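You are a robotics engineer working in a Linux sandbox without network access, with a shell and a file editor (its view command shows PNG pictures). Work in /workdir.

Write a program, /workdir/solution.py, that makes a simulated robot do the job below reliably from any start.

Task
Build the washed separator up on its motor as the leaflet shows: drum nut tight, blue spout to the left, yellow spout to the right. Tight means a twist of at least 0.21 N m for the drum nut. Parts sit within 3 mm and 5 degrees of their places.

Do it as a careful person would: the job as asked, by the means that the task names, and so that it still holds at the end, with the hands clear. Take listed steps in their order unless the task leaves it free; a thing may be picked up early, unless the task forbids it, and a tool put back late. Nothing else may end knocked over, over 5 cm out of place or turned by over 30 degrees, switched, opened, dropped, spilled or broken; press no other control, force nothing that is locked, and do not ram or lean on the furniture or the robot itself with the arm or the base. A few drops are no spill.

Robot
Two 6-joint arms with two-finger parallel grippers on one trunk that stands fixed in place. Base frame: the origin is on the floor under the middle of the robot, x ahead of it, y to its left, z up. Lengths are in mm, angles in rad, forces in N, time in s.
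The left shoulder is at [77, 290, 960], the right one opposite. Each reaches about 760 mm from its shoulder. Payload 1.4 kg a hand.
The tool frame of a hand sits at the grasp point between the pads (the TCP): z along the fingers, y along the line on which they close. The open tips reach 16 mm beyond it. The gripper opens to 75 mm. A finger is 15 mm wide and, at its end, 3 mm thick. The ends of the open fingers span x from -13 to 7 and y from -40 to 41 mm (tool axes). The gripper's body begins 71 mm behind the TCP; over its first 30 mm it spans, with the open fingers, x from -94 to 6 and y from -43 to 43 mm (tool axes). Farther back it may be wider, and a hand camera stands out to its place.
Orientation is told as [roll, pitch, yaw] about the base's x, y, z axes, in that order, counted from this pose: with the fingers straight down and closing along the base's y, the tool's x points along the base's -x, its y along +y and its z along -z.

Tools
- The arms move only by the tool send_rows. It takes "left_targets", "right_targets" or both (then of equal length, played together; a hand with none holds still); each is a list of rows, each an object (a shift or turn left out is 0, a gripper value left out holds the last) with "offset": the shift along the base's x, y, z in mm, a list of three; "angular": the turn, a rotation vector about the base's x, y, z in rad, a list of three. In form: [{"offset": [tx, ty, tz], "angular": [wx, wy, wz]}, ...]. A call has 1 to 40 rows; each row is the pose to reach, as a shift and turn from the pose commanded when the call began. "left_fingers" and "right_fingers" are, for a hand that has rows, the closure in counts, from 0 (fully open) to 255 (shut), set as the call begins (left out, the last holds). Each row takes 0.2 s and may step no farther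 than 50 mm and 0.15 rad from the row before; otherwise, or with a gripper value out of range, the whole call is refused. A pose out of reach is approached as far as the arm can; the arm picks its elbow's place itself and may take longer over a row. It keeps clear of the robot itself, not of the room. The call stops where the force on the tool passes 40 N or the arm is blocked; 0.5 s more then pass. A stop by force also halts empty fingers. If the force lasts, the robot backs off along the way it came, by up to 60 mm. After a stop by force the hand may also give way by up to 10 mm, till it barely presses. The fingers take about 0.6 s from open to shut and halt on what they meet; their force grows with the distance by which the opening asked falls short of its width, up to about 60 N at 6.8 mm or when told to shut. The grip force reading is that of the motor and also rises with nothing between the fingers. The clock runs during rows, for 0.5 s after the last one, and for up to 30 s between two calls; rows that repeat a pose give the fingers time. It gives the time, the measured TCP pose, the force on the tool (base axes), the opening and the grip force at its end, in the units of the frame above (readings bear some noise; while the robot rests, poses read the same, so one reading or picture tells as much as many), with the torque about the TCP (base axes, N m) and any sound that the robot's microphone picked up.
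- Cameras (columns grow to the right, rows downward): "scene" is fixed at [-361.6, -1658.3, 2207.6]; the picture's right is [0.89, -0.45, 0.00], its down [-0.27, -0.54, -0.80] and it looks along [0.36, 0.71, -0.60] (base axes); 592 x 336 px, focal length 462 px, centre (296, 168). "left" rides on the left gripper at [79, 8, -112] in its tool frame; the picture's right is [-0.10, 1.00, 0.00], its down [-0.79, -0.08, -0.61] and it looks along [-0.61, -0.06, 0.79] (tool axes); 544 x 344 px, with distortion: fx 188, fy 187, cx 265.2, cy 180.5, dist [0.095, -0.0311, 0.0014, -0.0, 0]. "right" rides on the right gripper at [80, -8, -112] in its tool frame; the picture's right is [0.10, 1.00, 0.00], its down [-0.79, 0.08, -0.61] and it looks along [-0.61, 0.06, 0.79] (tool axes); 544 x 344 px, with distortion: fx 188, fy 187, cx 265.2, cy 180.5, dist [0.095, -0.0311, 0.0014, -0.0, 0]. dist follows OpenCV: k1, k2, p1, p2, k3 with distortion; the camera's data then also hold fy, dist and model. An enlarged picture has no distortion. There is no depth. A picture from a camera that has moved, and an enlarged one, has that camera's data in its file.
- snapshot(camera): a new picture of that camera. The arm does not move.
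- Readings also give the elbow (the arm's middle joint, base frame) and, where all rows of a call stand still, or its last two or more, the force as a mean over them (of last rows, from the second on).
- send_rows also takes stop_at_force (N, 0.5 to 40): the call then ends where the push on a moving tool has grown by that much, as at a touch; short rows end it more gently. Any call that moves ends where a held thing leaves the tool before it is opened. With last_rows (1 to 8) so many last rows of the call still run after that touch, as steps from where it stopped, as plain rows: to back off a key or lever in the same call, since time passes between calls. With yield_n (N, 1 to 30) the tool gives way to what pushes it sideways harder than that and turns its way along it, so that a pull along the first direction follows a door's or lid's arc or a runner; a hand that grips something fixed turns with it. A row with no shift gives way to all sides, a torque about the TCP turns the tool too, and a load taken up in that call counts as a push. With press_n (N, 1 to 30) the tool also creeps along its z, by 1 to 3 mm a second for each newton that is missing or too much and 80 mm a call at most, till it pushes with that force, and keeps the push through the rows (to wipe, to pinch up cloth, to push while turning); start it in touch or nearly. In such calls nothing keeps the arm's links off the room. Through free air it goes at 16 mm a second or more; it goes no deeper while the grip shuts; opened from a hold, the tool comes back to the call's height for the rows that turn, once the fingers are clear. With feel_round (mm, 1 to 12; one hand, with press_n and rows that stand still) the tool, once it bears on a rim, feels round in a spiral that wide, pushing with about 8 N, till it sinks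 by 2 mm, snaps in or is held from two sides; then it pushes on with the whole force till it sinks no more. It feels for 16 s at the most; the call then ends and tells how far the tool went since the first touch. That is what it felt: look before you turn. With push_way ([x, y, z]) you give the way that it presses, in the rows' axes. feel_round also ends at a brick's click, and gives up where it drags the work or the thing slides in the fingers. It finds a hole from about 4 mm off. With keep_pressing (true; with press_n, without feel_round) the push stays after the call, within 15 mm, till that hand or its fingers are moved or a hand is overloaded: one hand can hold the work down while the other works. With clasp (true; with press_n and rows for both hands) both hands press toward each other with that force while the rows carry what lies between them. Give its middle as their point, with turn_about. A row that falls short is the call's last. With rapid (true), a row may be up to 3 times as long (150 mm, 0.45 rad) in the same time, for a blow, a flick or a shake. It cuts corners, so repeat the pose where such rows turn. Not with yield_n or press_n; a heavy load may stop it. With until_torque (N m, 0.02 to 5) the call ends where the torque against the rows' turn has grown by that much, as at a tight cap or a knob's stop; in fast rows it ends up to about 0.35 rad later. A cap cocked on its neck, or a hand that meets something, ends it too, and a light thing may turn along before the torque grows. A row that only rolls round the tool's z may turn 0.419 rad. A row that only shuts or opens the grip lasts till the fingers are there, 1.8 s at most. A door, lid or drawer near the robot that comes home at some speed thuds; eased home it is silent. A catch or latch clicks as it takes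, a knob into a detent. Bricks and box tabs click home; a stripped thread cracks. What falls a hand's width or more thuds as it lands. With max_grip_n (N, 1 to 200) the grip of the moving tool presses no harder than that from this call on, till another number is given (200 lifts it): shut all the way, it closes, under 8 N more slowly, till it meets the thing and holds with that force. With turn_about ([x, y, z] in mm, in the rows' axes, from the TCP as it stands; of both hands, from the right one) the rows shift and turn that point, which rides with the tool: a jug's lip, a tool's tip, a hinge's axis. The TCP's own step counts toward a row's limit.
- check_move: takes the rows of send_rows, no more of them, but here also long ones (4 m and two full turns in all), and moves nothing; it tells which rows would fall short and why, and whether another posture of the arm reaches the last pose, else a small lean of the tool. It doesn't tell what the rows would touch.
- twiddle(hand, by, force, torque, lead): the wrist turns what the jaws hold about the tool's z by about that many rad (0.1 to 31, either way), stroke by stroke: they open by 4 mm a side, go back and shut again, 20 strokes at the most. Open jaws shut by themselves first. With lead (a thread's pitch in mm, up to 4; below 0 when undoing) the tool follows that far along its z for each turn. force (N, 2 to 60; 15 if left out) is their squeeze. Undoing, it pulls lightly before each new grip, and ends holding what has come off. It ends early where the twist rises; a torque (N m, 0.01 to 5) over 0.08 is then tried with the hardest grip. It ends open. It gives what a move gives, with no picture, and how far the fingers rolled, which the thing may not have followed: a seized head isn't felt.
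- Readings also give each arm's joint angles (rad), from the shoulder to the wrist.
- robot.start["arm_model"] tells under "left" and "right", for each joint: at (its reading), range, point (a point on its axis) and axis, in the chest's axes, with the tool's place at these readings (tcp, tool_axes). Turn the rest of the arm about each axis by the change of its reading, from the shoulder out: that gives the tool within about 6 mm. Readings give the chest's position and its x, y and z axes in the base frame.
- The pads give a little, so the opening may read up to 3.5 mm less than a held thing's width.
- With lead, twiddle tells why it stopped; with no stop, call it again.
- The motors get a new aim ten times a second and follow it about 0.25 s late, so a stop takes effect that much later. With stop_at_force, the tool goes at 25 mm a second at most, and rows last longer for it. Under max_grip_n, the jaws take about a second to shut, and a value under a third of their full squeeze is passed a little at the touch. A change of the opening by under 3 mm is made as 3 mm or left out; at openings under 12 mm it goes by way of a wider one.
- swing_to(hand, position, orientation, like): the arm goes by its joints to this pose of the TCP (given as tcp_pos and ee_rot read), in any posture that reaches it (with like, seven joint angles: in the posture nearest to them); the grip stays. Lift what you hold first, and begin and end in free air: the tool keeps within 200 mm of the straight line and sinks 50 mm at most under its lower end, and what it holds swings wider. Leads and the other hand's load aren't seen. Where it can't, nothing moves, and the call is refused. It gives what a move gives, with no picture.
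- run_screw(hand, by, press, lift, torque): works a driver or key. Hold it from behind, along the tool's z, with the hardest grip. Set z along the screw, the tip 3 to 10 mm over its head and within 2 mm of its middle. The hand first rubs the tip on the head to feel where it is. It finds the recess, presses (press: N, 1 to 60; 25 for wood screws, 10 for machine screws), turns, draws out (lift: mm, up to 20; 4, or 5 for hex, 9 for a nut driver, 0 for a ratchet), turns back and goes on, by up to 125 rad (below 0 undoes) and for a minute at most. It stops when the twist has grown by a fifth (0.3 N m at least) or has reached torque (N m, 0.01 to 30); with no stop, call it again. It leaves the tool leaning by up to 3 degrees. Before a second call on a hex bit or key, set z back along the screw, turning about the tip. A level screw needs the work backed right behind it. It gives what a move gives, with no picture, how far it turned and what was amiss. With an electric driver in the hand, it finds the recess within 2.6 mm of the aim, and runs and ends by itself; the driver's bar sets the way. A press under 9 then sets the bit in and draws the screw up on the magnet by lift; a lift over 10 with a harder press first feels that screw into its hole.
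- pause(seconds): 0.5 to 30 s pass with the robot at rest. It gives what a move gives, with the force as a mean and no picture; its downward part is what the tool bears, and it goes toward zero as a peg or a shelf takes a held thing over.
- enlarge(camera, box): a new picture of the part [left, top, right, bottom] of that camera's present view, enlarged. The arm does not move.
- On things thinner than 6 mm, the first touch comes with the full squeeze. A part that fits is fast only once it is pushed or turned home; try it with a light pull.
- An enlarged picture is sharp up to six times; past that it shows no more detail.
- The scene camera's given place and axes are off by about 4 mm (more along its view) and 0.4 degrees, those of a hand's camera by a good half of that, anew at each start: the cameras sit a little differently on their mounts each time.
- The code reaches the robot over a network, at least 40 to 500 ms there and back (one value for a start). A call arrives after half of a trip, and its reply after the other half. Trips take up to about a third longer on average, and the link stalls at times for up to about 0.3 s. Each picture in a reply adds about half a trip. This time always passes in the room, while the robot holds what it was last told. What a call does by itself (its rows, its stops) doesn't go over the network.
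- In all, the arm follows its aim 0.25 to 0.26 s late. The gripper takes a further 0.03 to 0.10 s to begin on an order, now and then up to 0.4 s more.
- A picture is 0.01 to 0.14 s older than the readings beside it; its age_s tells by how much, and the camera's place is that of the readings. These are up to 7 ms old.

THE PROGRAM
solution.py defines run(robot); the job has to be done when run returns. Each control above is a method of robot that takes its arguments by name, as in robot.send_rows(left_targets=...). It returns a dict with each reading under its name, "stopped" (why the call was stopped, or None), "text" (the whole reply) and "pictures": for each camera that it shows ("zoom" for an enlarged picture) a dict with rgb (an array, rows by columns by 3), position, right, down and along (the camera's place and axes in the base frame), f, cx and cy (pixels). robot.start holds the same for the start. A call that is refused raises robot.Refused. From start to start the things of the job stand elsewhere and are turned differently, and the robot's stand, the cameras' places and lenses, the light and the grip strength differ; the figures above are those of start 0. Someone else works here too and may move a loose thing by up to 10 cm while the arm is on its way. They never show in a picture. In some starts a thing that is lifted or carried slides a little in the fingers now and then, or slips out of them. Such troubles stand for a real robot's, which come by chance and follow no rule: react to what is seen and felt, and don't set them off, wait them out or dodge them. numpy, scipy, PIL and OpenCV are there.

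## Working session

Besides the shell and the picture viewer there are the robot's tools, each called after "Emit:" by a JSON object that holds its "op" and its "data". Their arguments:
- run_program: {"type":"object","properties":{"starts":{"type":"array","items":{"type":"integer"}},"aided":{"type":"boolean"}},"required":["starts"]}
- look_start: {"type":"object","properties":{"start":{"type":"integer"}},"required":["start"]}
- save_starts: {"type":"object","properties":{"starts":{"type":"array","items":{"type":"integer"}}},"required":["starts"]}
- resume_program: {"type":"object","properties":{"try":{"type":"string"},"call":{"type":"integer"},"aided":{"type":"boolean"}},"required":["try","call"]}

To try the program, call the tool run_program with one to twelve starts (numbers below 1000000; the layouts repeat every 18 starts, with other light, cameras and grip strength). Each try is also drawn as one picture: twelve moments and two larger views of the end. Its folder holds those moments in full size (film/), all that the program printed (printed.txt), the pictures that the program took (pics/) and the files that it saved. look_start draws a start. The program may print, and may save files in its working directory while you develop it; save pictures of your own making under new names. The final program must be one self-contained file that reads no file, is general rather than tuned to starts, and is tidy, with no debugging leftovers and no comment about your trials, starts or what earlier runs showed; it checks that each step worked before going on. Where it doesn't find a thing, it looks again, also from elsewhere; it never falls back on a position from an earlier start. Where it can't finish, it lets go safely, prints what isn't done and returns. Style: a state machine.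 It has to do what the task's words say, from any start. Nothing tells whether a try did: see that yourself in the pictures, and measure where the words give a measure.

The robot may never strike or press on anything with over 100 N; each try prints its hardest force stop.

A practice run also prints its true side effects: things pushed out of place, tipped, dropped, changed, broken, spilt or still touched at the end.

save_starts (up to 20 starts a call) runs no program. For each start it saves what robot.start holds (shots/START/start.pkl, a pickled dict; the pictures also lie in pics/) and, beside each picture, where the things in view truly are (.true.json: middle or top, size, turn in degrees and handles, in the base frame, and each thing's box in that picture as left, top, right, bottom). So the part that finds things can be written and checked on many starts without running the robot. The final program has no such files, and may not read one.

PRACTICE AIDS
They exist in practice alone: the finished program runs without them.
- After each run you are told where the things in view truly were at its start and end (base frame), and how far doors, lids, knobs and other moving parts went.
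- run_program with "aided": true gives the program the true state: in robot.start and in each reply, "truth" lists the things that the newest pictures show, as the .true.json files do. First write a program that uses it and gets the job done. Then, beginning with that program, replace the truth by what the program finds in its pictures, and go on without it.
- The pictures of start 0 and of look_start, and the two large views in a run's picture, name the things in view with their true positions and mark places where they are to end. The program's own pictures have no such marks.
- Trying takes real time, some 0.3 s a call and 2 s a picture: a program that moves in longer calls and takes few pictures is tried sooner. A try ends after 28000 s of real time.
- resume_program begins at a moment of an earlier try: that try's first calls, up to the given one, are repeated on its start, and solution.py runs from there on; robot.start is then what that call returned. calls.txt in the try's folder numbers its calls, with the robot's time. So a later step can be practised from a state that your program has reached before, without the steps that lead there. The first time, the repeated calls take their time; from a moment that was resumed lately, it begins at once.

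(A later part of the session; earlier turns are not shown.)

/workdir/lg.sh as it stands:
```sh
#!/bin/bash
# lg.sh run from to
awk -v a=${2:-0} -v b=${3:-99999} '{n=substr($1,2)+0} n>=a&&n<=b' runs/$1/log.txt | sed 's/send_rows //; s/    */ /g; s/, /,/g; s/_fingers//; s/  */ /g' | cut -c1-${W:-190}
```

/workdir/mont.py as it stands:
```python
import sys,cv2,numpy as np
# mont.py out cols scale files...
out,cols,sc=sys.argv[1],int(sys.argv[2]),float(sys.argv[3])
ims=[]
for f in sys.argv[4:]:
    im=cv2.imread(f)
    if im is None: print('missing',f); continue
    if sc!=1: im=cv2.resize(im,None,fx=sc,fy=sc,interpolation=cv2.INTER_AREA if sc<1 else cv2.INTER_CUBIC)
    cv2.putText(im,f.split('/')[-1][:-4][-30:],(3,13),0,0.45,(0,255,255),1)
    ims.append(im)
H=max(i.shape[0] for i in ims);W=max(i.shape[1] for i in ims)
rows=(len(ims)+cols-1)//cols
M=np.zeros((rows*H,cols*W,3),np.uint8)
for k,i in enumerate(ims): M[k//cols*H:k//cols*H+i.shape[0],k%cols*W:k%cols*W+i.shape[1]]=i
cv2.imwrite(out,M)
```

```bash
cd /workdir && W=230 ./lg.sh 027_start4 470 530 | grep -v '^\[[0-9]* [0-9]*s\] [lr] .*NOPE' | tail -100
```

```text
[470 0s] resumed /workdir/runs/023_start4/s/0470_turn_nut_nut.pkl
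[471 0s] fit NUT sup 0.82 col 0.93 n 121 at [ 545.7 -198.2 885.8] d [-0.4 0.3 -0.6] tilt [-0.1 0.2] sd [0.17 1.34 0.76]
[471 0s] fit STACK sup 0.59 col 0.66 n 498 at [ 545.8 -200.5 728.7] d [ 1.2 -0.2 -1.5] tilt [0. 0.] sd [0.17 0.32 0.11]
[471 0s] nut [-0.12 2.12 0.07] [('drum base',-136.0,817.0,0),('drum cover',-173.0,839.0,0),('drum nut',112.0,888.0,0)]
[471 0s] == turn_nut drum nut believed [ 545.7 -198.2 885.8] true [545.0,-200.0,893.0] z[888.0,899.0] tilt 0 yaw 112.0
[472 762s] r 1 {'max_grip_n': 200,'right': 255} -> [547.2,-199.9,905.4] F [-0.3,-0.3,0.7] M [-0.07,0.07,0.0] open 30.9 54.0 ('| O',[540.1,-196.1,841.6],[-0.2,1.0,3.3],[-0.03,-0.13,0.01]) 
[473 766s] r 17 {'until_torque': 0.2} -> [543.6,-197.8,907.1] F [1.0,-0.5,-0.4] M [0.1,0.01,-0.06] open 30.9 53.8 ('| O',[540.8,-196.5,843.4],[-0.4,-0.1,0.5],[-0.08,-0.09,0.05]) STOP stopped in row 13 (right hand): the torque grew
[474 767s] r 1 {'right': 92} -> [544.0,-198.0,907.0] F [-0.6,0.1,1.0] M [0.02,0.04,0.02] open 47.7 0.0 ('| O',[540.8,-196.4,843.2],[0.3,0.8,0.7],[-0.07,0.04,0.02]) 
[475 769s] l 5 -> [540.3,-196.0,840.9] F [-1.7,2.4,5.5] M [-0.08,-0.03,0.0] open 67.8 32.1 
[476 772s] r 13 -> [545.9,-197.5,906.9] F [-1.3,-0.2,-0.5] M [0.0,-0.02,-0.03] open 47.7 0.0 ('| O',[540.4,-196.0,841.0],[-1.6,1.3,5.8],[-0.12,-0.09,-0.01]) 
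[477 772s] fit NUT sup 0.73 col 0.93 n 122 at [ 545.7 -199.8 885.7] d [ 0. -1.5 -0. ] tilt [-1. -2.6] sd [0.18 1.29 0.77]
[477 772s] fit STACK sup 0.63 col 0.68 n 499 at [ 545.8 -201.3 729. ] d [ 1.2 -1.1 -1.2] tilt [0. 0.1] sd [0.16 0.28 0.1 ]
[477 772s] nut [-0.15 1.32 -0.31] [('drum base',-136.0,817.0,0),('drum cover',-173.0,839.0,0),('drum nut',33.0,887.0,0)]
[477 772s] == turn_nut drum nut believed [ 545.7 -199.8 885.7] true [545.0,-200.0,893.0] z[887.0,898.0] tilt 0 yaw 33.0
[478 774s] r 2 -> [547.4,-199.2,906.7] F [-3.0,0.4,-0.5] M [0.01,-0.03,0.02] open 47.7 0.0 ('| O',[540.4,-196.0,841.0],[-3.4,2.0,5.5],[-0.11,-0.13,0.02]) 
[479 776s] r 1 {'max_grip_n': 200,'right': 255} -> [547.4,-199.0,907.2] F [0.6,0.4,1.0] M [-0.02,0.03,-0.02] open 30.3 54.4 ('| O',[540.5,-196.0,841.0],[-1.0,0.7,4.1],[-0.08,-0.11,0.02]) 
[480 780s] r 29 {'until_torque': 0.42} -> [546.8,-198.3,908.1] F [-1.2,-0.4,-1.8] M [0.07,0.03,-0.2] open 29.7 51.3 ('| O',[540.6,-197.0,843.0],[-2.2,1.3,1.5],[-0.13,-0.09,0.15]) STOP stopped in row 11 (right hand): the torque gre
[481 782s] r 1 {'right': 92} -> [546.9,-198.0,908.6] F [0.5,-0.8,-0.2] M [0.01,-0.01,-0.03] open 47.7 0.0 ('| O',[541.6,-196.0,843.3],[-0.4,0.0,-0.6],[0.0,0.04,-0.01]) 
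[482 783s] l 5 -> [541.0,-195.7,841.1] F [-0.7,0.3,5.1] M [-0.02,0.05,0.0] open 67.8 32.0 
[483 785s] r 7 -> [546.4,-199.7,908.0] F [0.0,0.3,0.2] M [0.0,0.01,-0.02] open 47.7 0.0 ('| O',[540.8,-195.8,841.0],[-0.7,0.7,5.2],[-0.04,0.08,0.0]) 
[483 785s] == turn_nut drum nut believed [ 545.7 -199.8 886. ] true [545.0,-200.0,893.0] z[887.0,898.0] tilt 0 yaw 8.0
[484 787s] r 1 {'max_grip_n': 200,'right': 255} -> [547.4,-200.0,907.0] F [-0.4,0.1,1.1] M [-0.02,-0.02,-0.02] open 30.0 53.8 ('| O',[540.8,-195.9,841.0],[-0.6,-0.1,4.0],[-0.07,0.0,0.03]) 
[485 788s] r 29 {'until_torque': 0.42} -> [546.6,-198.2,907.4] F [-1.2,0.7,-2.0] M [-0.03,-0.03,-0.16] open 30.0 53.9 ('| O',[541.4,-196.3,843.7],[0.2,0.6,0.7],[0.03,0.02,0.08]) STOP stopped in row 3 (right hand): the torque grew 
[486 790s] r 1 {'right': 92} -> [547.0,-198.3,907.8] F [0.0,0.3,0.4] M [-0.01,-0.01,0.0] open 48.0 0.0 ('| O',[541.5,-196.2,843.4],[0.6,0.5,-0.3],[0.0,0.04,-0.03]) 
[487 791s] l 5 -> [540.4,-196.2,841.1] F [0.9,0.6,4.1] M [0.0,0.06,-0.01] open 67.8 32.1 
[488 793s] r 3 -> [547.2,-197.8,909.3] F [-3.4,-1.1,-0.5] M [0.0,-0.01,0.02] open 48.0 0.1 ('| O',[540.4,-196.3,841.1],[1.0,-0.1,4.6],[0.01,0.05,-0.01]) 
[488 793s] == leave_drum drum nut believed [ 545.7 -199.8 886. ] true [545.0,-200.0,893.0] z[887.0,898.0] tilt 0 yaw 6.0
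[489 794s] r 1 {'right': 92} -> [547.4,-199.1,909.4] F [-1.5,-0.2,0.7] M [-0.02,-0.02,0.02] open 48.0 0.1 ('| O',[540.5,-196.2,841.1],[-0.7,-0.3,4.8],[0.01,0.05,-0.01]) 
[490 795s] r 5 -> [547.1,-198.3,938.5] F [-0.3,0.5,0.1] M [-0.02,0.0,0.03] open 48.0 0.0 ('| O',[540.5,-196.2,841.1],[0.3,0.2,4.5],[-0.05,0.09,0.02]) 
[491 800s] r 21 -> [307.3,-472.9,1030.5] F [1.5,-1.2,0.9] M [0.01,-0.01,0.01] open 48.0 0.1 ('| O',[540.5,-196.3,841.1],[-0.4,0.9,5.1],[-0.01,0.05,0.0]) 
[492 802s] l 5 -> [541.4,-196.3,843.5] F [-0.3,-1.9,-0.4] M [-0.04,0.04,-0.02] open 67.8 31.7 
[493 803s] l 1 {'left': 0} -> [541.6,-196.0,843.2] F [0.5,0.5,-0.1] M [0.02,-0.03,0.0] open 75.0 0.2 
[494 805s] l 6 -> [540.1,-195.1,861.4] F [1.1,-1.4,0.0] M [0.01,0.04,0.05] open 75.0 0.0 
[495 807s] l 7 -> [526.3,-175.2,891.3] F [1.1,-0.4,-0.7] M [0.0,0.03,-0.01] open 75.0 0.1 
[495 807s] == choose drum nut believed [ 544.6 -200.2 887.2] true [545.0,-200.0,893.0] z[887.0,898.0] tilt 0 yaw 6.0
[495 807s] plan blue spout right 1 (46,16) (28,16) 0.8 
[495 807s] == approach blue spout believed [387.3 26. 730. ] true [376.0,63.0,747.0] z[730.0,764.0] tilt 0 yaw 106.0
[496 813s] l 23 -> [307.6,464.3,1026.2] F [-0.8,-0.4,-1.2] M [0.0,-0.04,-0.03] open 75.0 0.0 
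[497 817s] r 18 {'right': 187} -> [344.5,69.4,834.0] F [-0.4,-1.0,-0.1] M [0.03,0.01,0.01] open 19.8 0.1 
[498 817s] fit SKIM_SPOUT sup 0.99 col 0.96 n 375 at [387.5 25. 729.7] d [ 0.2 -0.9 -0.3] tilt [ 0.1 -0.2] sd [0.1 0.06 0.11]
[499 819s] r 5 -> [346.3,73.0,794.3] F [-0.6,0.1,0.7] M [-0.02,-0.02,-0.03] open 19.8 0.1 
[500 819s] fit SKIM_SPOUT sup 1.00 col 1.00 n 319 at [387.5 24.7 729.5] d [ 0.1 -0.3 -0.2] tilt [ 0.1 -0.1] sd [0.12 0.06 0.11]
[500 819s] == grasp blue spout believed [387.5 24.7 729.5] true [376.0,63.0,747.0] z[730.0,764.0] tilt 0 yaw 106.0
[501 821s] r 5 -> [344.7,71.7,771.6] F [0.4,-1.4,-0.3] M [0.01,0.0,0.01] open 19.8 0.1 
[502 822s] r 1 {'max_grip_n': 60,'right': 255} -> [344.6,71.6,771.2] F [-0.7,-0.5,1.2] M [-0.03,0.04,0.02] open 5.1 54.2 
[503 824s] r 5 -> [344.9,69.4,793.1] F [0.2,-0.1,-1.0] M [0.0,0.01,-0.04] open 5.1 53.7 
[503 824s] == carry blue spout believed [386.9 23.6 751.5] true [374.0,64.0,769.0] z[749.0,788.0] tilt 1 yaw 108.0
[504 828s] r 13 -> [515.5,-151.8,957.9] F [-1.3,0.0,-0.6] M [0.05,-0.03,0.01] open 5.1 54.2 
[504 828s] == align blue spout believed [ 542.6 -200.9 919.9] true [543.0,-160.0,938.0] z[918.0,957.0] tilt 1 yaw 92.0
[505 828s] fit SKIM_SPOUT sup 0.97 col 0.90 n 290 at [ 544.3 -199.8 920.6] d [1.1 1.2 0.7] tilt [0.6 0.9] sd [0.15 0.07 0.12]
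[505 828s] tube None
[505 828s] fit STACK sup 0.73 col 0.68 n 266 at [ 544.9 -200.5 729. ] d [ 0.1 -0.2 -1. ] tilt [0.2 0.1] sd [0.39 0.27 0.31]
[505 828s] == insert blue spout believed [ 544.3 -199.8 920.6] true [543.0,-160.0,938.0] z[918.0,957.0] tilt 1 yaw 92.0
[506 830s] r 3 -> [515.9,-151.9,944.6] F [0.0,1.1,-0.5] M [0.0,0.01,0.01] open 5.1 53.8 
[507 832s] r 8 -> [514.2,-148.7,877.9] F [1.8,-0.2,-0.6] M [0.01,0.01,0.01] open 5.1 53.8 
[508 833s] r 2 -> [515.3,-150.0,874.7] F [-0.5,-0.3,-1.3] M [0.01,0.02,0.02] open 5.1 54.1 
[509 834s] r 2 -> [516.9,-150.0,878.1] F [-1.0,-0.6,0.3] M [0.02,0.01,-0.01] open 5.1 53.8 
[509 834s] at mouth [-0.27 0.94 -0.44]
[510 836s] r 5 -> [519.1,-149.4,872.0] F [0.0,1.3,1.8] M [-0.06,-0.1,-0.01] open 5.1 53.6 
[510 836s] inserted -2.0 [1.85 1.6 7.41]
[511 840s] r 15 -> [520.1,-151.8,871.6] F [-2.4,-0.6,-0.2] M [-0.04,-0.09,-0.03] open 5.1 54.2 
[511 840s] felt -2.0 [ 2.7 -0.36 7.03]
[512 843s] r 15 -> [520.6,-150.4,872.0] F [0.3,1.1,-0.2] M [0.01,-0.01,-0.04] open 5.1 54.1 
[512 843s] felt -2.0 [ 3.56 -0.05 7.38]
[513 847s] r 15 -> [517.8,-152.3,866.2] F [-0.2,0.1,-0.4] M [0.0,0.0,0.02] open 5.1 54.3 
[513 847s] felt -2.0 [ 0.57 -1.37 1.66]
[513 847s] == release blue spout believed [ 545.7 -201.4 828.4] true [545.0,-160.0,846.0] z[828.0,864.0] tilt 1 yaw 92.0
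[514 848s] r 1 {'right': 187} -> [519.8,-151.8,868.5] F [1.8,0.8,0.4] M [-0.05,0.0,0.02] open 20.1 0.0 
[515 850s] r 8 -> [521.4,-155.3,935.9] F [-1.3,-0.6,-1.2] M [0.01,-0.03,-0.04] open 20.1 0.0 
[515 850s] == check blue spout believed [ 545.3 -200.3 829. ] true [545.0,-161.0,846.0] z[829.0,863.0] tilt 0 yaw 92.0
[516 850s] fit SKIM_SPOUT sup 0.99 col 0.89 n 349 at [ 546.6 -200.5 828.2] d [ 1.3 -0.3 -0.8] tilt [ 0. -0.1] sd [0.12 0.06 0.12]
[516 850s] fit STACK sup 0.68 col 0.73 n 397 at [ 545.3 -200.6 730.1] d [ 0.6 -0.4 0.1] tilt [-0.2 -0.1] sd [0.27 0.22 0.19]
[516 850s] sits blue spout [ 1.55 0.25 -1.87] 0.1 3.5
[516 850s] == choose blue spout believed [ 544.7 -200.2 830. ] true [545.0,-161.0,846.0] z[829.0,863.0] tilt 0 yaw 92.0
[516 850s] plan yellow spout right 1 (73,40) (-32,40) 2.3 
[516 850s] == approach yellow spout believed [549.7 -13.8 730.1] true [587.0,-5.0,755.0] z[730.0,780.0] tilt 0 yaw 13.0
[517 854s] r 11 {'right': 187} -> [502.3,5.5,849.4] F [0.4,-0.2,0.3] M [-0.01,0.03,-0.02] open 20.1 0.1 
[518 854s] fit CREAM_SPOUT sup 0.99 col 1.00 n 312 at [549.1 -13. 729.5] d [-0.6 0.8 -0.6] tilt [ 0.2 -0.1] sd [0.11 0.14 0.1 ]
[519 856s] r 5 -> [501.9,5.6,808.6] F [-0.2,-0.6,-0.1] M [0.0,0.0,0.01] open 20.1 0.1 
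[520 856s] fit CREAM_SPOUT sup 0.98 col 1.00 n 342 at [549.2 -13.6 729.5] d [ 0.1 -0.6 0. ] tilt [ 0.2 -0. ] sd [0.1 0.09 0.07]
[520 856s] == grasp yellow spout believed [549.2 -13.6 729.5] true [587.0,-5.0,755.0] z[730.0,780.0] tilt 0 yaw 13.0
[521 858s] r 5 -> [502.4,4.8,787.1] F [-0.1,0.0,0.1] M [-0.02,0.0,-0.04] open 20.1 0.0 
[522 860s] r 2 -> [497.2,4.1,781.2] F [0.0,-0.1,0.7] M [0.01,-0.01,0.0] open 20.1 0.2 
[523 861s] r 2 -> [495.4,6.5,781.1] F [0.2,0.1,-1.1] M [-0.03,0.0,0.0] open 20.1 0.1 
[524 862s] r 2 -> [496.2,7.4,782.3] F [-0.7,-0.2,0.1] M [0.06,-0.01,-0.02] open 20.1 0.0 
[525 863s] r 2 -> [497.1,7.5,783.2] F [0.3,0.3,0.3] M [0.02,0.02,0.01] open 20.1 0.1 
[526 864s] r 1 {'max_grip_n': 60,'right': 255} -> [497.0,7.1,783.1] F [0.3,0.3,-0.1] M [-0.03,0.05,0.01] open 5.4 53.9 
[527 866s] r 5 -> [495.2,6.1,806.7] F [0.7,-0.7,0.2] M [0.0,0.01,0.01] open 5.4 54.4 
[527 866s] == carry yellow spout believed [546.8 -14.5 752.7] true [585.0,-6.0,777.0] z[751.0,803.0] tilt 1 yaw 12.0
[527 866s] TROUBLE there is no clear way
[527 866s] == recover yellow spout believed [546.8 -14.5 752.7] true [585.0,-6.0,777.0] z[751.0,803.0] tilt 1 yaw 12.0
[528 868s] r 6 -> [493.8,5.2,841.0] F [-0.1,-1.2,-1.5] M [0.03,0.04,0.02] open 5.4 54.0 
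[528 868s] == carry yellow spout believed [544.9 -15. 786.7] true [583.0,-6.0,810.0] z[782.0,838.0] tilt 2 yaw 13.0
[528 868s] TROUBLE there is no clear way
[528 868s] == give_up yellow spout believed [544.9 -15. 786.7] true [583.0,-6.0,810.0] z[782.0,838.0] tilt 2 yaw 13.0
```

View /workdir/runs/027_start4/film.png

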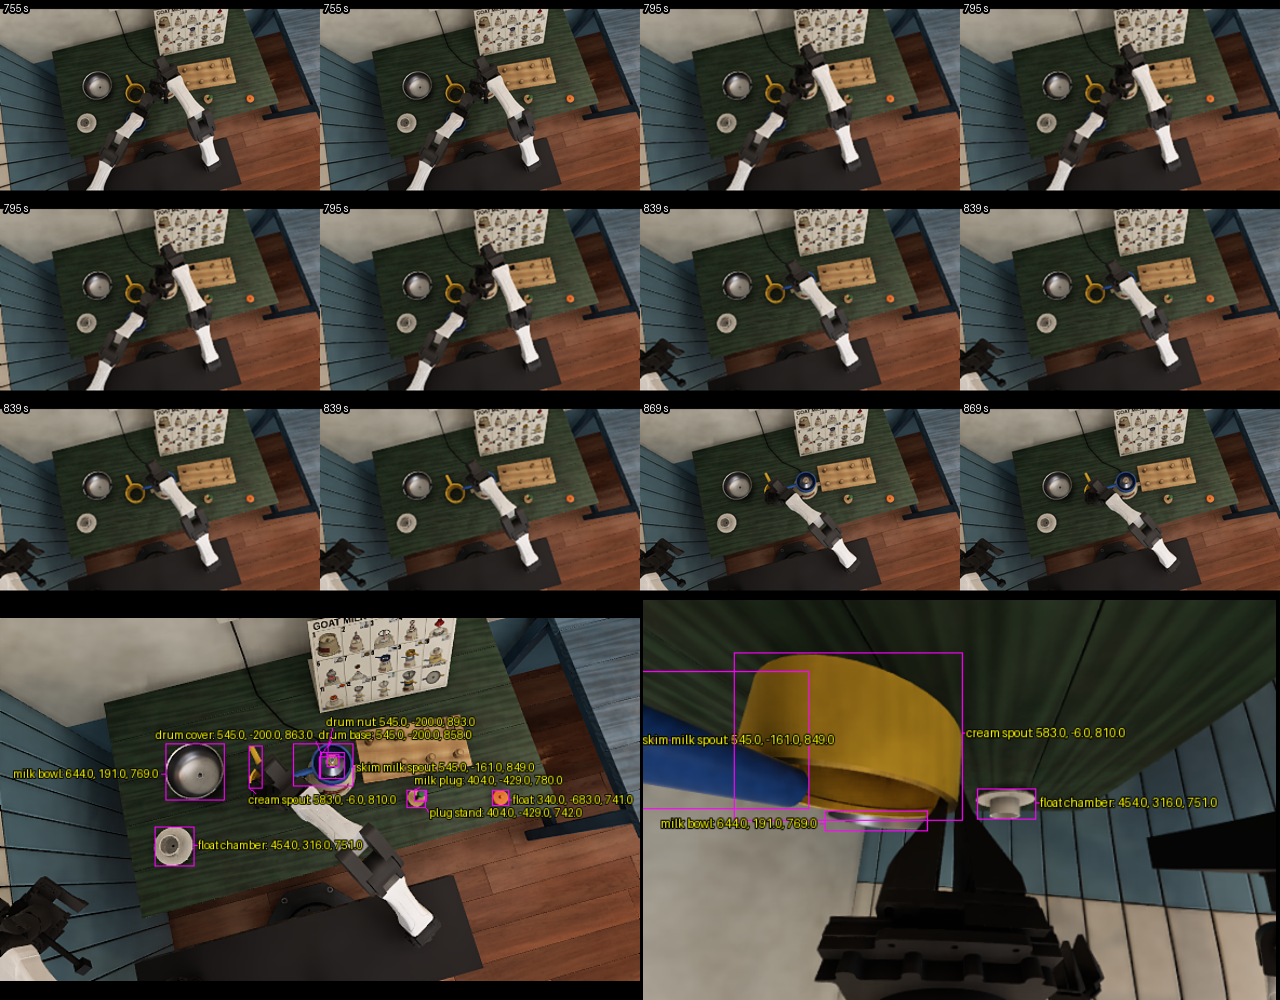

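```bash
cd /workdir && python3 mont.py v/a.png 2 1 runs/027_start4/v/0498.jpg runs/027_start4/v/0505.jpg runs/027_start4/v/0516.jpg runs/027_start4/v/0518.jpg && cat src/b_vis.py
```

```text
# ---------------------------------------------------------------- round parts and how they look

# Hue and its tolerance in degrees, then the ranges of saturation and of brightness.
COLOURS = {'red': (3, 11, 0.6, 1, 0.1, 1), 'orange': (23, 12, 0.52, 1, 0.2, 1), 'yellow': (45, 14, 0.56, 1, 0.15, 1),
           'green': (128, 25, 0.45, 1, 0.08, 1), 'blue': (215, 18, 0.48, 1, 0.07, 1),
           'brass': (38, 16, 0.3, 0.9, 0.18, 1), 'pale': (0, 180, 0, 0.42, 0.25, 1), 'black': (0, 180, 0, 1, 0, 0.24)}


class Shape:
    """A solid of revolution standing on z = 0.

    profile: its (r, z) outline. rims: circles that show as edges, (r, z, side, weight), where
    side 1 means brighter inside the circle and -1 outside; a fifth number is the radius of a bead
    along the circle, whose outer (or, below 0, inner) contour shows. flanks: (r, z, r, z, weight) cones
    whose contour shows. patches: (r, z) circles that have the part's colour. rough: how far its
    true edges stray from these.
    """
    CELL = 0.25
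    BORDER = 45

    def __init__(self, profile, colour=None, rims=(), flanks=(), patches=(), rough=0.2):
        self.colour, self.rough = colour, rough
        self.profile = np.array(profile, float)
        self.rims = np.array([(*rim, 0)[:5] for rim in rims], float)
        self.flanks = np.array(flanks, float).reshape(-1, 5)
        self.patches = np.array(patches, float).reshape(-1, 2)
        self.radius, self.top = self.profile.max(0)
        self.bottom = self.profile[:, 1].min()
        self.corner = np.array([0, self.bottom - self.BORDER])
        size = (np.array([self.radius, self.top]) + self.BORDER - self.corner) / self.CELL
        air = np.ones(size[::-1].astype(int), np.uint8)
        cv2.fillPoly(air, [np.rint((self.profile - self.corner) / self.CELL).astype(np.int32)], 0)
        self.distances = cv2.distanceTransform(air, cv2.DIST_L2, 5) * self.CELL

    def distance(self, points):
        """How far the points are from the solid: 0 inside it."""
        row = np.rint((points[..., 2] - self.corner[1]) / self.CELL).astype(int)
        col = np.rint(np.hypot(points[..., 0], points[..., 1]) / self.CELL).astype(int)
        rows, cols = self.distances.shape
        i, j = np.clip(row, 0, rows - 1), np.minimum(col, cols - 1)
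        return self.distances[i, j] + self.CELL * np.maximum(abs(row - i), col - j)

    def hides(self, points, eye):
        """Which points this solid hides from the eye (both in its own frame)."""
        ray = unit(eye - points)
        a = norm(ray[:, :2]) ** 2 + 1e-9
        b = (points[:, :2] * ray[:, :2]).sum(1)
        root = np.sqrt(np.maximum(b * b - a * (norm(points[:, :2]) ** 2 - self.radius ** 2), 0))
        rise = np.where(abs(ray[:, 2]) < 1e-6, 1e-6, ray[:, 2])
        slab = (np.array([[self.bottom], [self.top]]) - points[:, 2]) / rise
        near = np.maximum(np.maximum((-b - root) / a, slab.min(0)), 1.5)
        far = np.minimum(np.minimum((root - b) / a, slab.max(0)), norm(eye - points))
        hidden = np.zeros(len(points), bool)
        k = far > near
        if not k.any():
            return hidden
        depth = near[k, None] + (far - near)[k, None] * np.linspace(0, 1, 70)
        hidden[k] = (self.distance(points[k, None] + depth[..., None] * ray[k, None]) == 0).any(1)
        return hidden

    def edges(self, eye, gap):
        """Points of the edges that the eye sees: rows of point, tangent, side and weight."""
        rows = []
        for r, z, side, weight, bead in self.rims:
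            a = np.linspace(0, 2 * np.pi, int(np.clip(2 * np.pi * r / gap, 12, 170)), endpoint=False)
            c, s, one = np.cos(a), np.sin(a), np.ones(len(a))
            points, tangents = np.c_[r * c, r * s, z * one], np.c_[-s, c, 0 * one]
            points += bead * unit(np.cross(tangents, eye - points))
            rows.append(np.c_[points, tangents, side * one, weight * one])
        for r1, z1, r2, z2, weight in self.flanks:
            k = (r1 + (r2 - r1) * (eye[2] - z1) / (z2 - z1)) / (norm(eye[:2]) + 1e-6)
            for a in bearing(eye) + np.arccos(k) * np.array([1, -1]) if abs(k) < 0.9 else ():
                low, high = apply(about(2, a), [[r1, 0, z1], [r2, 0, z2]])
                t = np.linspace(0.1, 0.9, int(np.clip(norm(high - low) / gap, 2, 50)))[:, None]
                rows.append(np.c_[low + t * (high - low), unit(high - low) + 0 * t, 0 * t, weight + 0 * t])
        rows = np.vstack(rows)
        level = abs(rows[:, 5:6]) < 1e-6
        lifted = rows[:, :3] + np.where(level, 0, 0.6) * unit(rows[:, :3] * FLAT)
        return rows[~self.hides(lifted, eye)]

    def skin(self, eye):
        """Points of the coloured patches that the eye sees."""
        a = np.linspace(0, 2 * np.pi, 14, endpoint=False)
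        points = np.vstack([np.c_[r * np.cos(a), r * np.sin(a), z + 0 * a] for r, z in self.patches])
        return points[~self.hides(points, eye)]


class Body:
    """A shape at a place."""

    def __init__(self, shape, pos, rot=LEVEL):
        self.shape, self.pos, self.rot = shape, np.array(pos, float), rot

    def local(self, points):
        return (points - self.pos) @ self.rot

    def point(self, height):
        return self.pos + height * self.rot[:, 2]

    def hides(self, points, eye):
        return self.shape.hides(self.local(points), self.local(eye))


class Stack:
    """Upright bodies on one axis, as one shape that stands where the first does."""

    def __init__(self, bodies):
        self.bodies = [Body(body.shape, body.pos - bodies[0].pos) for body in bodies]
        self.colour, self.skin, self.rough = bodies[0].shape.colour, bodies[0].shape.skin, 0.6

    def edges(self, eye, gap):
        rows = []
        for body in self.bodies:
            own = body.shape.edges(body.local(eye), gap)
            own[:, :3] += body.pos
            for other in self.bodies:
                own = own if other is body else own[~other.hides(own[:, :3], eye)]
            rows.append(own)
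        return np.vstack(rows)


def mirrored(points, gap):
    return [(np.array(points, float) + [0, gap / 2, 0]) * [1, side, 1] for side in (1, -1)]


# Convex pieces of a finger (from its pad outward) and of the gripper's body, in hand axes.
FINGER_TIP = [(-7, 0, -16), (-7, 3, -16), (6, 0, -16), (6, 2, -16), (13.5, 0, -6), (26, 0, 12),
              (26, 3, 12), (-7, 6.5, 12), (-7, 0, 12)]
FINGER_ROOT = [(26, 0, 12), (26, 3, 12), (-7, 6.5, 12), (-7, 0, 12), (-7, 23.5, 47), (-7, 25, 68),
               (-7, 0, 68), (60, 0, 64), (60, 16, 64)]
PALM = [(x, y, z) for x in (-6, 70) for y in (-44, 44) for z in (64, 100)]
FINGER_POINT = np.array([-6., 1.7, -15.5])


class View:
    """A picture with its camera's place."""

    def __init__(self, picture, eye=None, axes=None):
        self.rgb = np.asarray(picture['rgb'])
        self.image = cv2.GaussianBlur(self.rgb.astype(np.float32), (0, 0), 0.7)
        self.size = np.array(self.rgb.shape[1::-1])
        self.focal = np.array([picture['f'], picture.get('fy', picture['f'])], float)
        self.centre = np.array([picture['cx'], picture['cy']]) - 0.5
        self.distortion = picture.get('dist')
        self.eye, self.axes = camera_place(picture) if eye is None else (eye, axes)
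        self.hidden = np.zeros(self.rgb.shape[:2], np.uint8)
        self.hidden[[0, 1, -2, -1]] = self.hidden[:, [0, 1, -2, -1]] = 1
        self.maps = {}

    def project(self, points):
        c = (points - self.eye) @ self.axes
        n = c[..., :2] / np.maximum(c[..., 2:], 1.0)
        if self.distortion is not None:
            k1, k2, p1, p2 = self.distortion[:4]
            x, y = n[..., 0], n[..., 1]
            r = np.minimum(x * x + y * y, 3.2)
            gain = 1 + k1 * r + k2 * r * r
            n = np.stack([x * gain + 2 * p1 * x * y + p2 * (r + 2 * x * x),
                          y * gain + p1 * (r + 2 * y * y) + 2 * p2 * x * y], -1)
        return n * self.focal + self.centre

    def pixel_size(self, point):
        return max((point - self.eye) @ self.axes[:, 2], 40.0) / self.focal[0]

    def at(self, image, pixels):
        """The image's values at the nearest pixels."""
        p = np.clip(pixels + 0.5, 0, self.size - 1).astype(int)
        return image[p[..., 1], p[..., 0]]

    def sees(self, points):
        return self.at(self.hidden, self.project(points)) == 0

    def hide(self, solids, margin):
        """Marks what the convex solids cover, with a margin in pixels."""
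        mask = np.zeros_like(self.hidden)
        for points in solids:
            pixels = np.rint(np.clip(self.project(points), -4000, 4000)).astype(np.int32)
            cv2.fillConvexPoly(mask, cv2.convexHull(pixels), 1)
        self.hidden |= cv2.dilate(mask, np.ones((2 * margin + 1,) * 2, np.uint8))

    def coloured(self, colour):
        if colour not in self.maps:
            hue, tolerance, *ranges = COLOURS[colour]
            h, s, v = cv2.split(cv2.cvtColor(self.image / 255, cv2.COLOR_RGB2HSV))
            self.maps[colour] = ((abs((h - hue + 180) % 360 - 180) <= tolerance) & (self.hidden == 0)
                                 & (s >= ranges[0]) & (s <= ranges[1]) & (v >= ranges[2]) & (v <= ranges[3]))
        return self.maps[colour]

    def colour_share(self, colour, points):
        """The share of the shown points (last axis) that have the colour."""
        pixels = self.project(points)
        shown = (self.at(self.hidden, pixels) == 0).sum(-1)
        return self.at(self.coloured(colour), pixels).sum(-1) / np.maximum(shown, 0.4 * points.shape[-2] + 0.1)

    def edge_share(self, points, tangents, weights, blur):
        """How well lines through the points (last axis) lie on the picture's edges, 0 to 1."""
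        pixels = self.project(points)
        angle = 2 * bearing(self.project(points + 0.1 * tangents) - pixels)
        field = self.at(self.edge_map(blur), pixels)
        shown = (self.at(self.hidden, pixels) == 0) @ weights
        return (-(field[..., 0] * np.cos(angle) + field[..., 1] * np.sin(angle)) @ weights
                / np.maximum(shown, 0.6 * weights.sum() + 1e-6))

    def edge_map(self, blur):
        """Edge strength times the cosine and sine of twice the edge's angle."""
        if blur not in self.maps:
            gx, gy = (cv2.Sobel(self.image, cv2.CV_32F, *d) / 4 for d in ((1, 0), (0, 1)))
            xx, xy, yy = (gx * gx).sum(2), (gx * gy).sum(2), (gy * gy).sum(2)
            strength = np.sqrt(xx + yy) / (self.image.mean(2) + 30)
            gain = strength / (strength + 0.25) / (xx + yy + 1e-3) * (self.hidden == 0)
            self.maps[blur] = cv2.GaussianBlur(np.dstack([(xx - yy) * gain, 2 * xy * gain]), (0, 0), blur)
        return self.maps[blur]

    def nearest_edges(self, pixels, normals, sides, spread):
        """How far along each normal the likeliest edge lies, and how clear it is (0 to 1)."""
        t = np.arange(-int(2.5 * spread) - 2, int(2.5 * spread) + 2.1, 0.5)
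        line = pixels[:, None] + t[:, None] * normals[:, None]
        along = 1.5 * normals[:, None, ::-1] * [1, -1]
        colours = sum(cv2.remap(self.image, (line + k * along).astype(np.float32), None, cv2.INTER_LINEAR,
                                borderMode=cv2.BORDER_REPLICATE) for k in (-1, 0, 1)) / 3
        step = colours[:, 4:] - colours[:, :-4]
        size = norm(step)
        contrast = (size / (colours[:, 2:-2].mean(2) + 30))[:, 1:-1]
        trust = np.where(step.sum(2)[:, 1:-1] * sides[:, None] > 0, 0.3, 1.0)
        peak = (size[:, 1:-1] >= size[:, :-2]) & (size[:, 1:-1] > size[:, 2:]) & (contrast > 0.06)
        merit = peak * trust * contrast / (contrast + 0.25) * np.exp(-0.5 * (t[3:-3] / spread) ** 2)
        n, k = np.arange(len(pixels)), merit.argmax(1)
        a, b, c = size[n, k], size[n, k + 1], size[n, k + 2]
        offset = t[k + 3] + 0.25 * (a - c) / np.minimum(a - 2 * b + c, -1e-6)
        return offset, peak[n, k] * trust[n, k] * contrast[n, k] / (contrast[n, k] + 0.12)


def camera_place(picture):
    axes = np.array([picture['right'], picture['down'], picture['along']], float).T
    return np.array(picture['position'], float), Rotation.from_matrix(axes).as_matrix()


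def visible_edges(view, body, others, gap):
    """The body's edge rows (own frame) that no other body hides, a gap of pixels apart."""
    rows = body.shape.edges(body.local(view.eye), gap * view.pixel_size(body.pos))
    for other in others:
        rows = rows[~other.hides(body.pos + rows[:, :3] @ body.rot.T, view.eye)]
    return rows


def pixels_and_normals(view, body, rows):
    points = body.pos + rows[:, :3] @ body.rot.T
    pixels = view.project(points)
    tangents = unit(view.project(points + 0.1 * rows[:, 3:6] @ body.rot.T) - pixels)
    return points, pixels, tangents[:, ::-1] * [-1, 1]


class Fit(Body):
    """A body drawn onto the edges of a picture, starting from a guess.

    leeway: how far the guess may be off, in x, y, z and in lean. support and colour: the shares
    of its edges and of its skin that the picture bears out.
    The measurement and its covariance are those of the picture alone.
    """

    def __init__(self, view, guess, leeway, others=(), spread=4.0, shift=(0, 0, 0)):
        super().__init__(guess.shape, guess.pos + shift, guess.rot)
        prior = np.diag(1 / np.r_[leeway, leeway[3]] ** 2)
        moved = np.r_[shift, 0., 0.]
        self.support = self.count = self.colour = 0.0
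        self.measured, self.covariance = guess, np.diag([1e4, 1e4, 1e4, 1, 1])
        blur = max(1.0, self.shape.rough / view.pixel_size(self.pos))
        for k, width in enumerate(np.geomspace(max(spread, blur), blur, 7)):
            if k % 3 == 0:
                rows = visible_edges(view, self, others, 4)
            points, pixels, normals = pixels_and_normals(view, self, rows)
            weight = rows[:, 7] * (view.at(view.hidden, pixels) == 0)
            if weight.sum() < 8:
                return
            outward = view.project(points + 0.1 * unit(rows[:, :3] * FLAT) @ self.rot.T) - pixels
            offset, clear = view.nearest_edges(
                pixels, normals, rows[:, 6] * np.sign((outward * normals).sum(1)), width)
            motions = [*np.eye(3), *(np.cross(axis, points - self.pos) for axis in np.eye(3)[:2])]
            slope = np.stack([((view.project(points + 1e-3 * m) - pixels) * normals).sum(1) / 1e-3
                              for m in motions], 1)
            step = np.zeros(5)
            for _ in range(4):
                pull = weight * clear / (1 + ((offset - slope @ step) / (0.6 * width)) ** 2) / width ** 2
                information = slope.T @ (slope * pull[:, None])
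                step = np.linalg.solve(information + prior, slope.T @ (pull * offset) - prior @ moved)
            moved += step
            self.pos, self.rot = self.pos + step[:3], turn(np.r_[step[3:], 0]) @ self.rot
        miss = offset - slope @ step
        self.count = weight.sum()
        self.support = (weight * (clear > 0.25) * (abs(miss) < blur)).sum() / self.count
        skin = self.pos + self.shape.skin(self.local(view.eye)) @ self.rot.T
        for other in others:
            skin = skin[~other.hides(skin, view.eye)]
        self.colour = view.colour_share(self.shape.colour, skin)
        self.covariance = np.linalg.inv(information + np.diag(1 / np.array([40, 40, 40, .2, .2]) ** 2))
        free = self.covariance @ (slope.T @ (pull * miss))
        self.measured = Body(self.shape, self.pos + free[:3], turn(np.r_[free[3:], 0]) @ self.rot)


def grid(reach, step):
    """Shifts that fill the box of the given half sides."""
    axes = [np.arange(-int(r / s), int(r / s) + 1) * s for r, s in zip(reach, np.broadcast_to(step, 3))]
    return np.stack(np.meshgrid(*axes), -1).reshape(-1, 3)


def peaks(places, scores, apart, count):
    """The indices of the best places that lie apart from each other."""
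    chosen, scores = [], scores.copy()
    while len(chosen) < count and np.isfinite(scores).any():
        chosen.append(scores.argmax())
        scores[norm(places - places[chosen[-1]]) < apart] = -np.inf
    return chosen


def match(view, guess, leeway, others=()):
    """Seeks the body round the guess and fits it; the best of a few beginnings wins."""
    leeway = np.array(leeway, float)
    pixel = view.pixel_size(guess.pos)
    along = unit(guess.pos - view.eye)
    across = unit(np.cross(along, view.axes[:, 1]))
    frame = np.array([across, np.cross(along, across)])
    reach = 2.5 * norm(frame * leeway[:3])
    step = max(1.5 * pixel, reach.max() / 14)
    shifts = grid([*reach, 0], step)[:, :2] @ frame
    slack = 1 / norm(along / leeway[:3])
    shifts -= np.outer((shifts / leeway[:3] ** 2) @ along * slack ** 2, along)
    depths = grid([0, 0, 2.5 * slack], 0.035 * norm(guess.pos - view.eye))[:, 2]
    shifts = (shifts + depths[:, None, None] * along).reshape(-1, 3)
    rows = visible_edges(view, guess, others, 4)
    rows = rows[::len(rows) // 140 + 1]
    scores = view.edge_share(guess.pos + shifts[:, None] + rows[:, :3] @ guess.rot.T, rows[:, 3:6] @ guess.rot.T,
                             rows[:, 7], round(step / pixel / 2 + 0.5))
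    scores *= np.exp(-0.03 * norm(shifts / leeway[:3]) ** 2)
    fits = [Fit(view, guess, leeway, others, max(3.0, 1.2 * step / pixel), shifts[k])
            for k in peaks(shifts, scores, 2.5 * step, 4) if scores[k] >= 0.65 * scores.max()]
    return max(fits or [Fit(view, guess, leeway, others)], key=lambda fit: fit.support)


def seek(view, shape, places, count):
    """The likeliest of the places for an upright body of this shape, each with its score."""
    places = places[view.sees(places + shape.top / 2 * UP)]
    ray = view.eye - places
    bands = np.rint(np.arctan2(ray[:, 2], norm(ray * FLAT)) / 0.2)
    scores = np.zeros(len(places))
    for band in np.unique(bands):
        k = np.flatnonzero(bands == band)
        distance = np.median(norm(ray[k]))
        eye = distance * np.array([np.cos(0.2 * band), 0, np.sin(0.2 * band)])
        facing = inverse(about(2, bearing(ray[k])))
        share = view.colour_share(shape.colour, places[k, None] + shape.skin(eye) @ facing)
        k, facing, share = k[share > 0.4], facing[share > 0.4], share[share > 0.4]
        rows = shape.edges(eye, 3 * distance / view.focal[0])
        rows = rows[::len(rows) // 90 + 1]
        scores[k] = share * view.edge_share(places[k, None] + rows[:, :3] @ facing, rows[:, 3:6] @ facing,
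                                            rows[:, 7], 1)
    return [(scores[k], places[k]) for k in peaks(places, scores, 0.9 * shape.radius, count) if scores[k] > 0.06]
```

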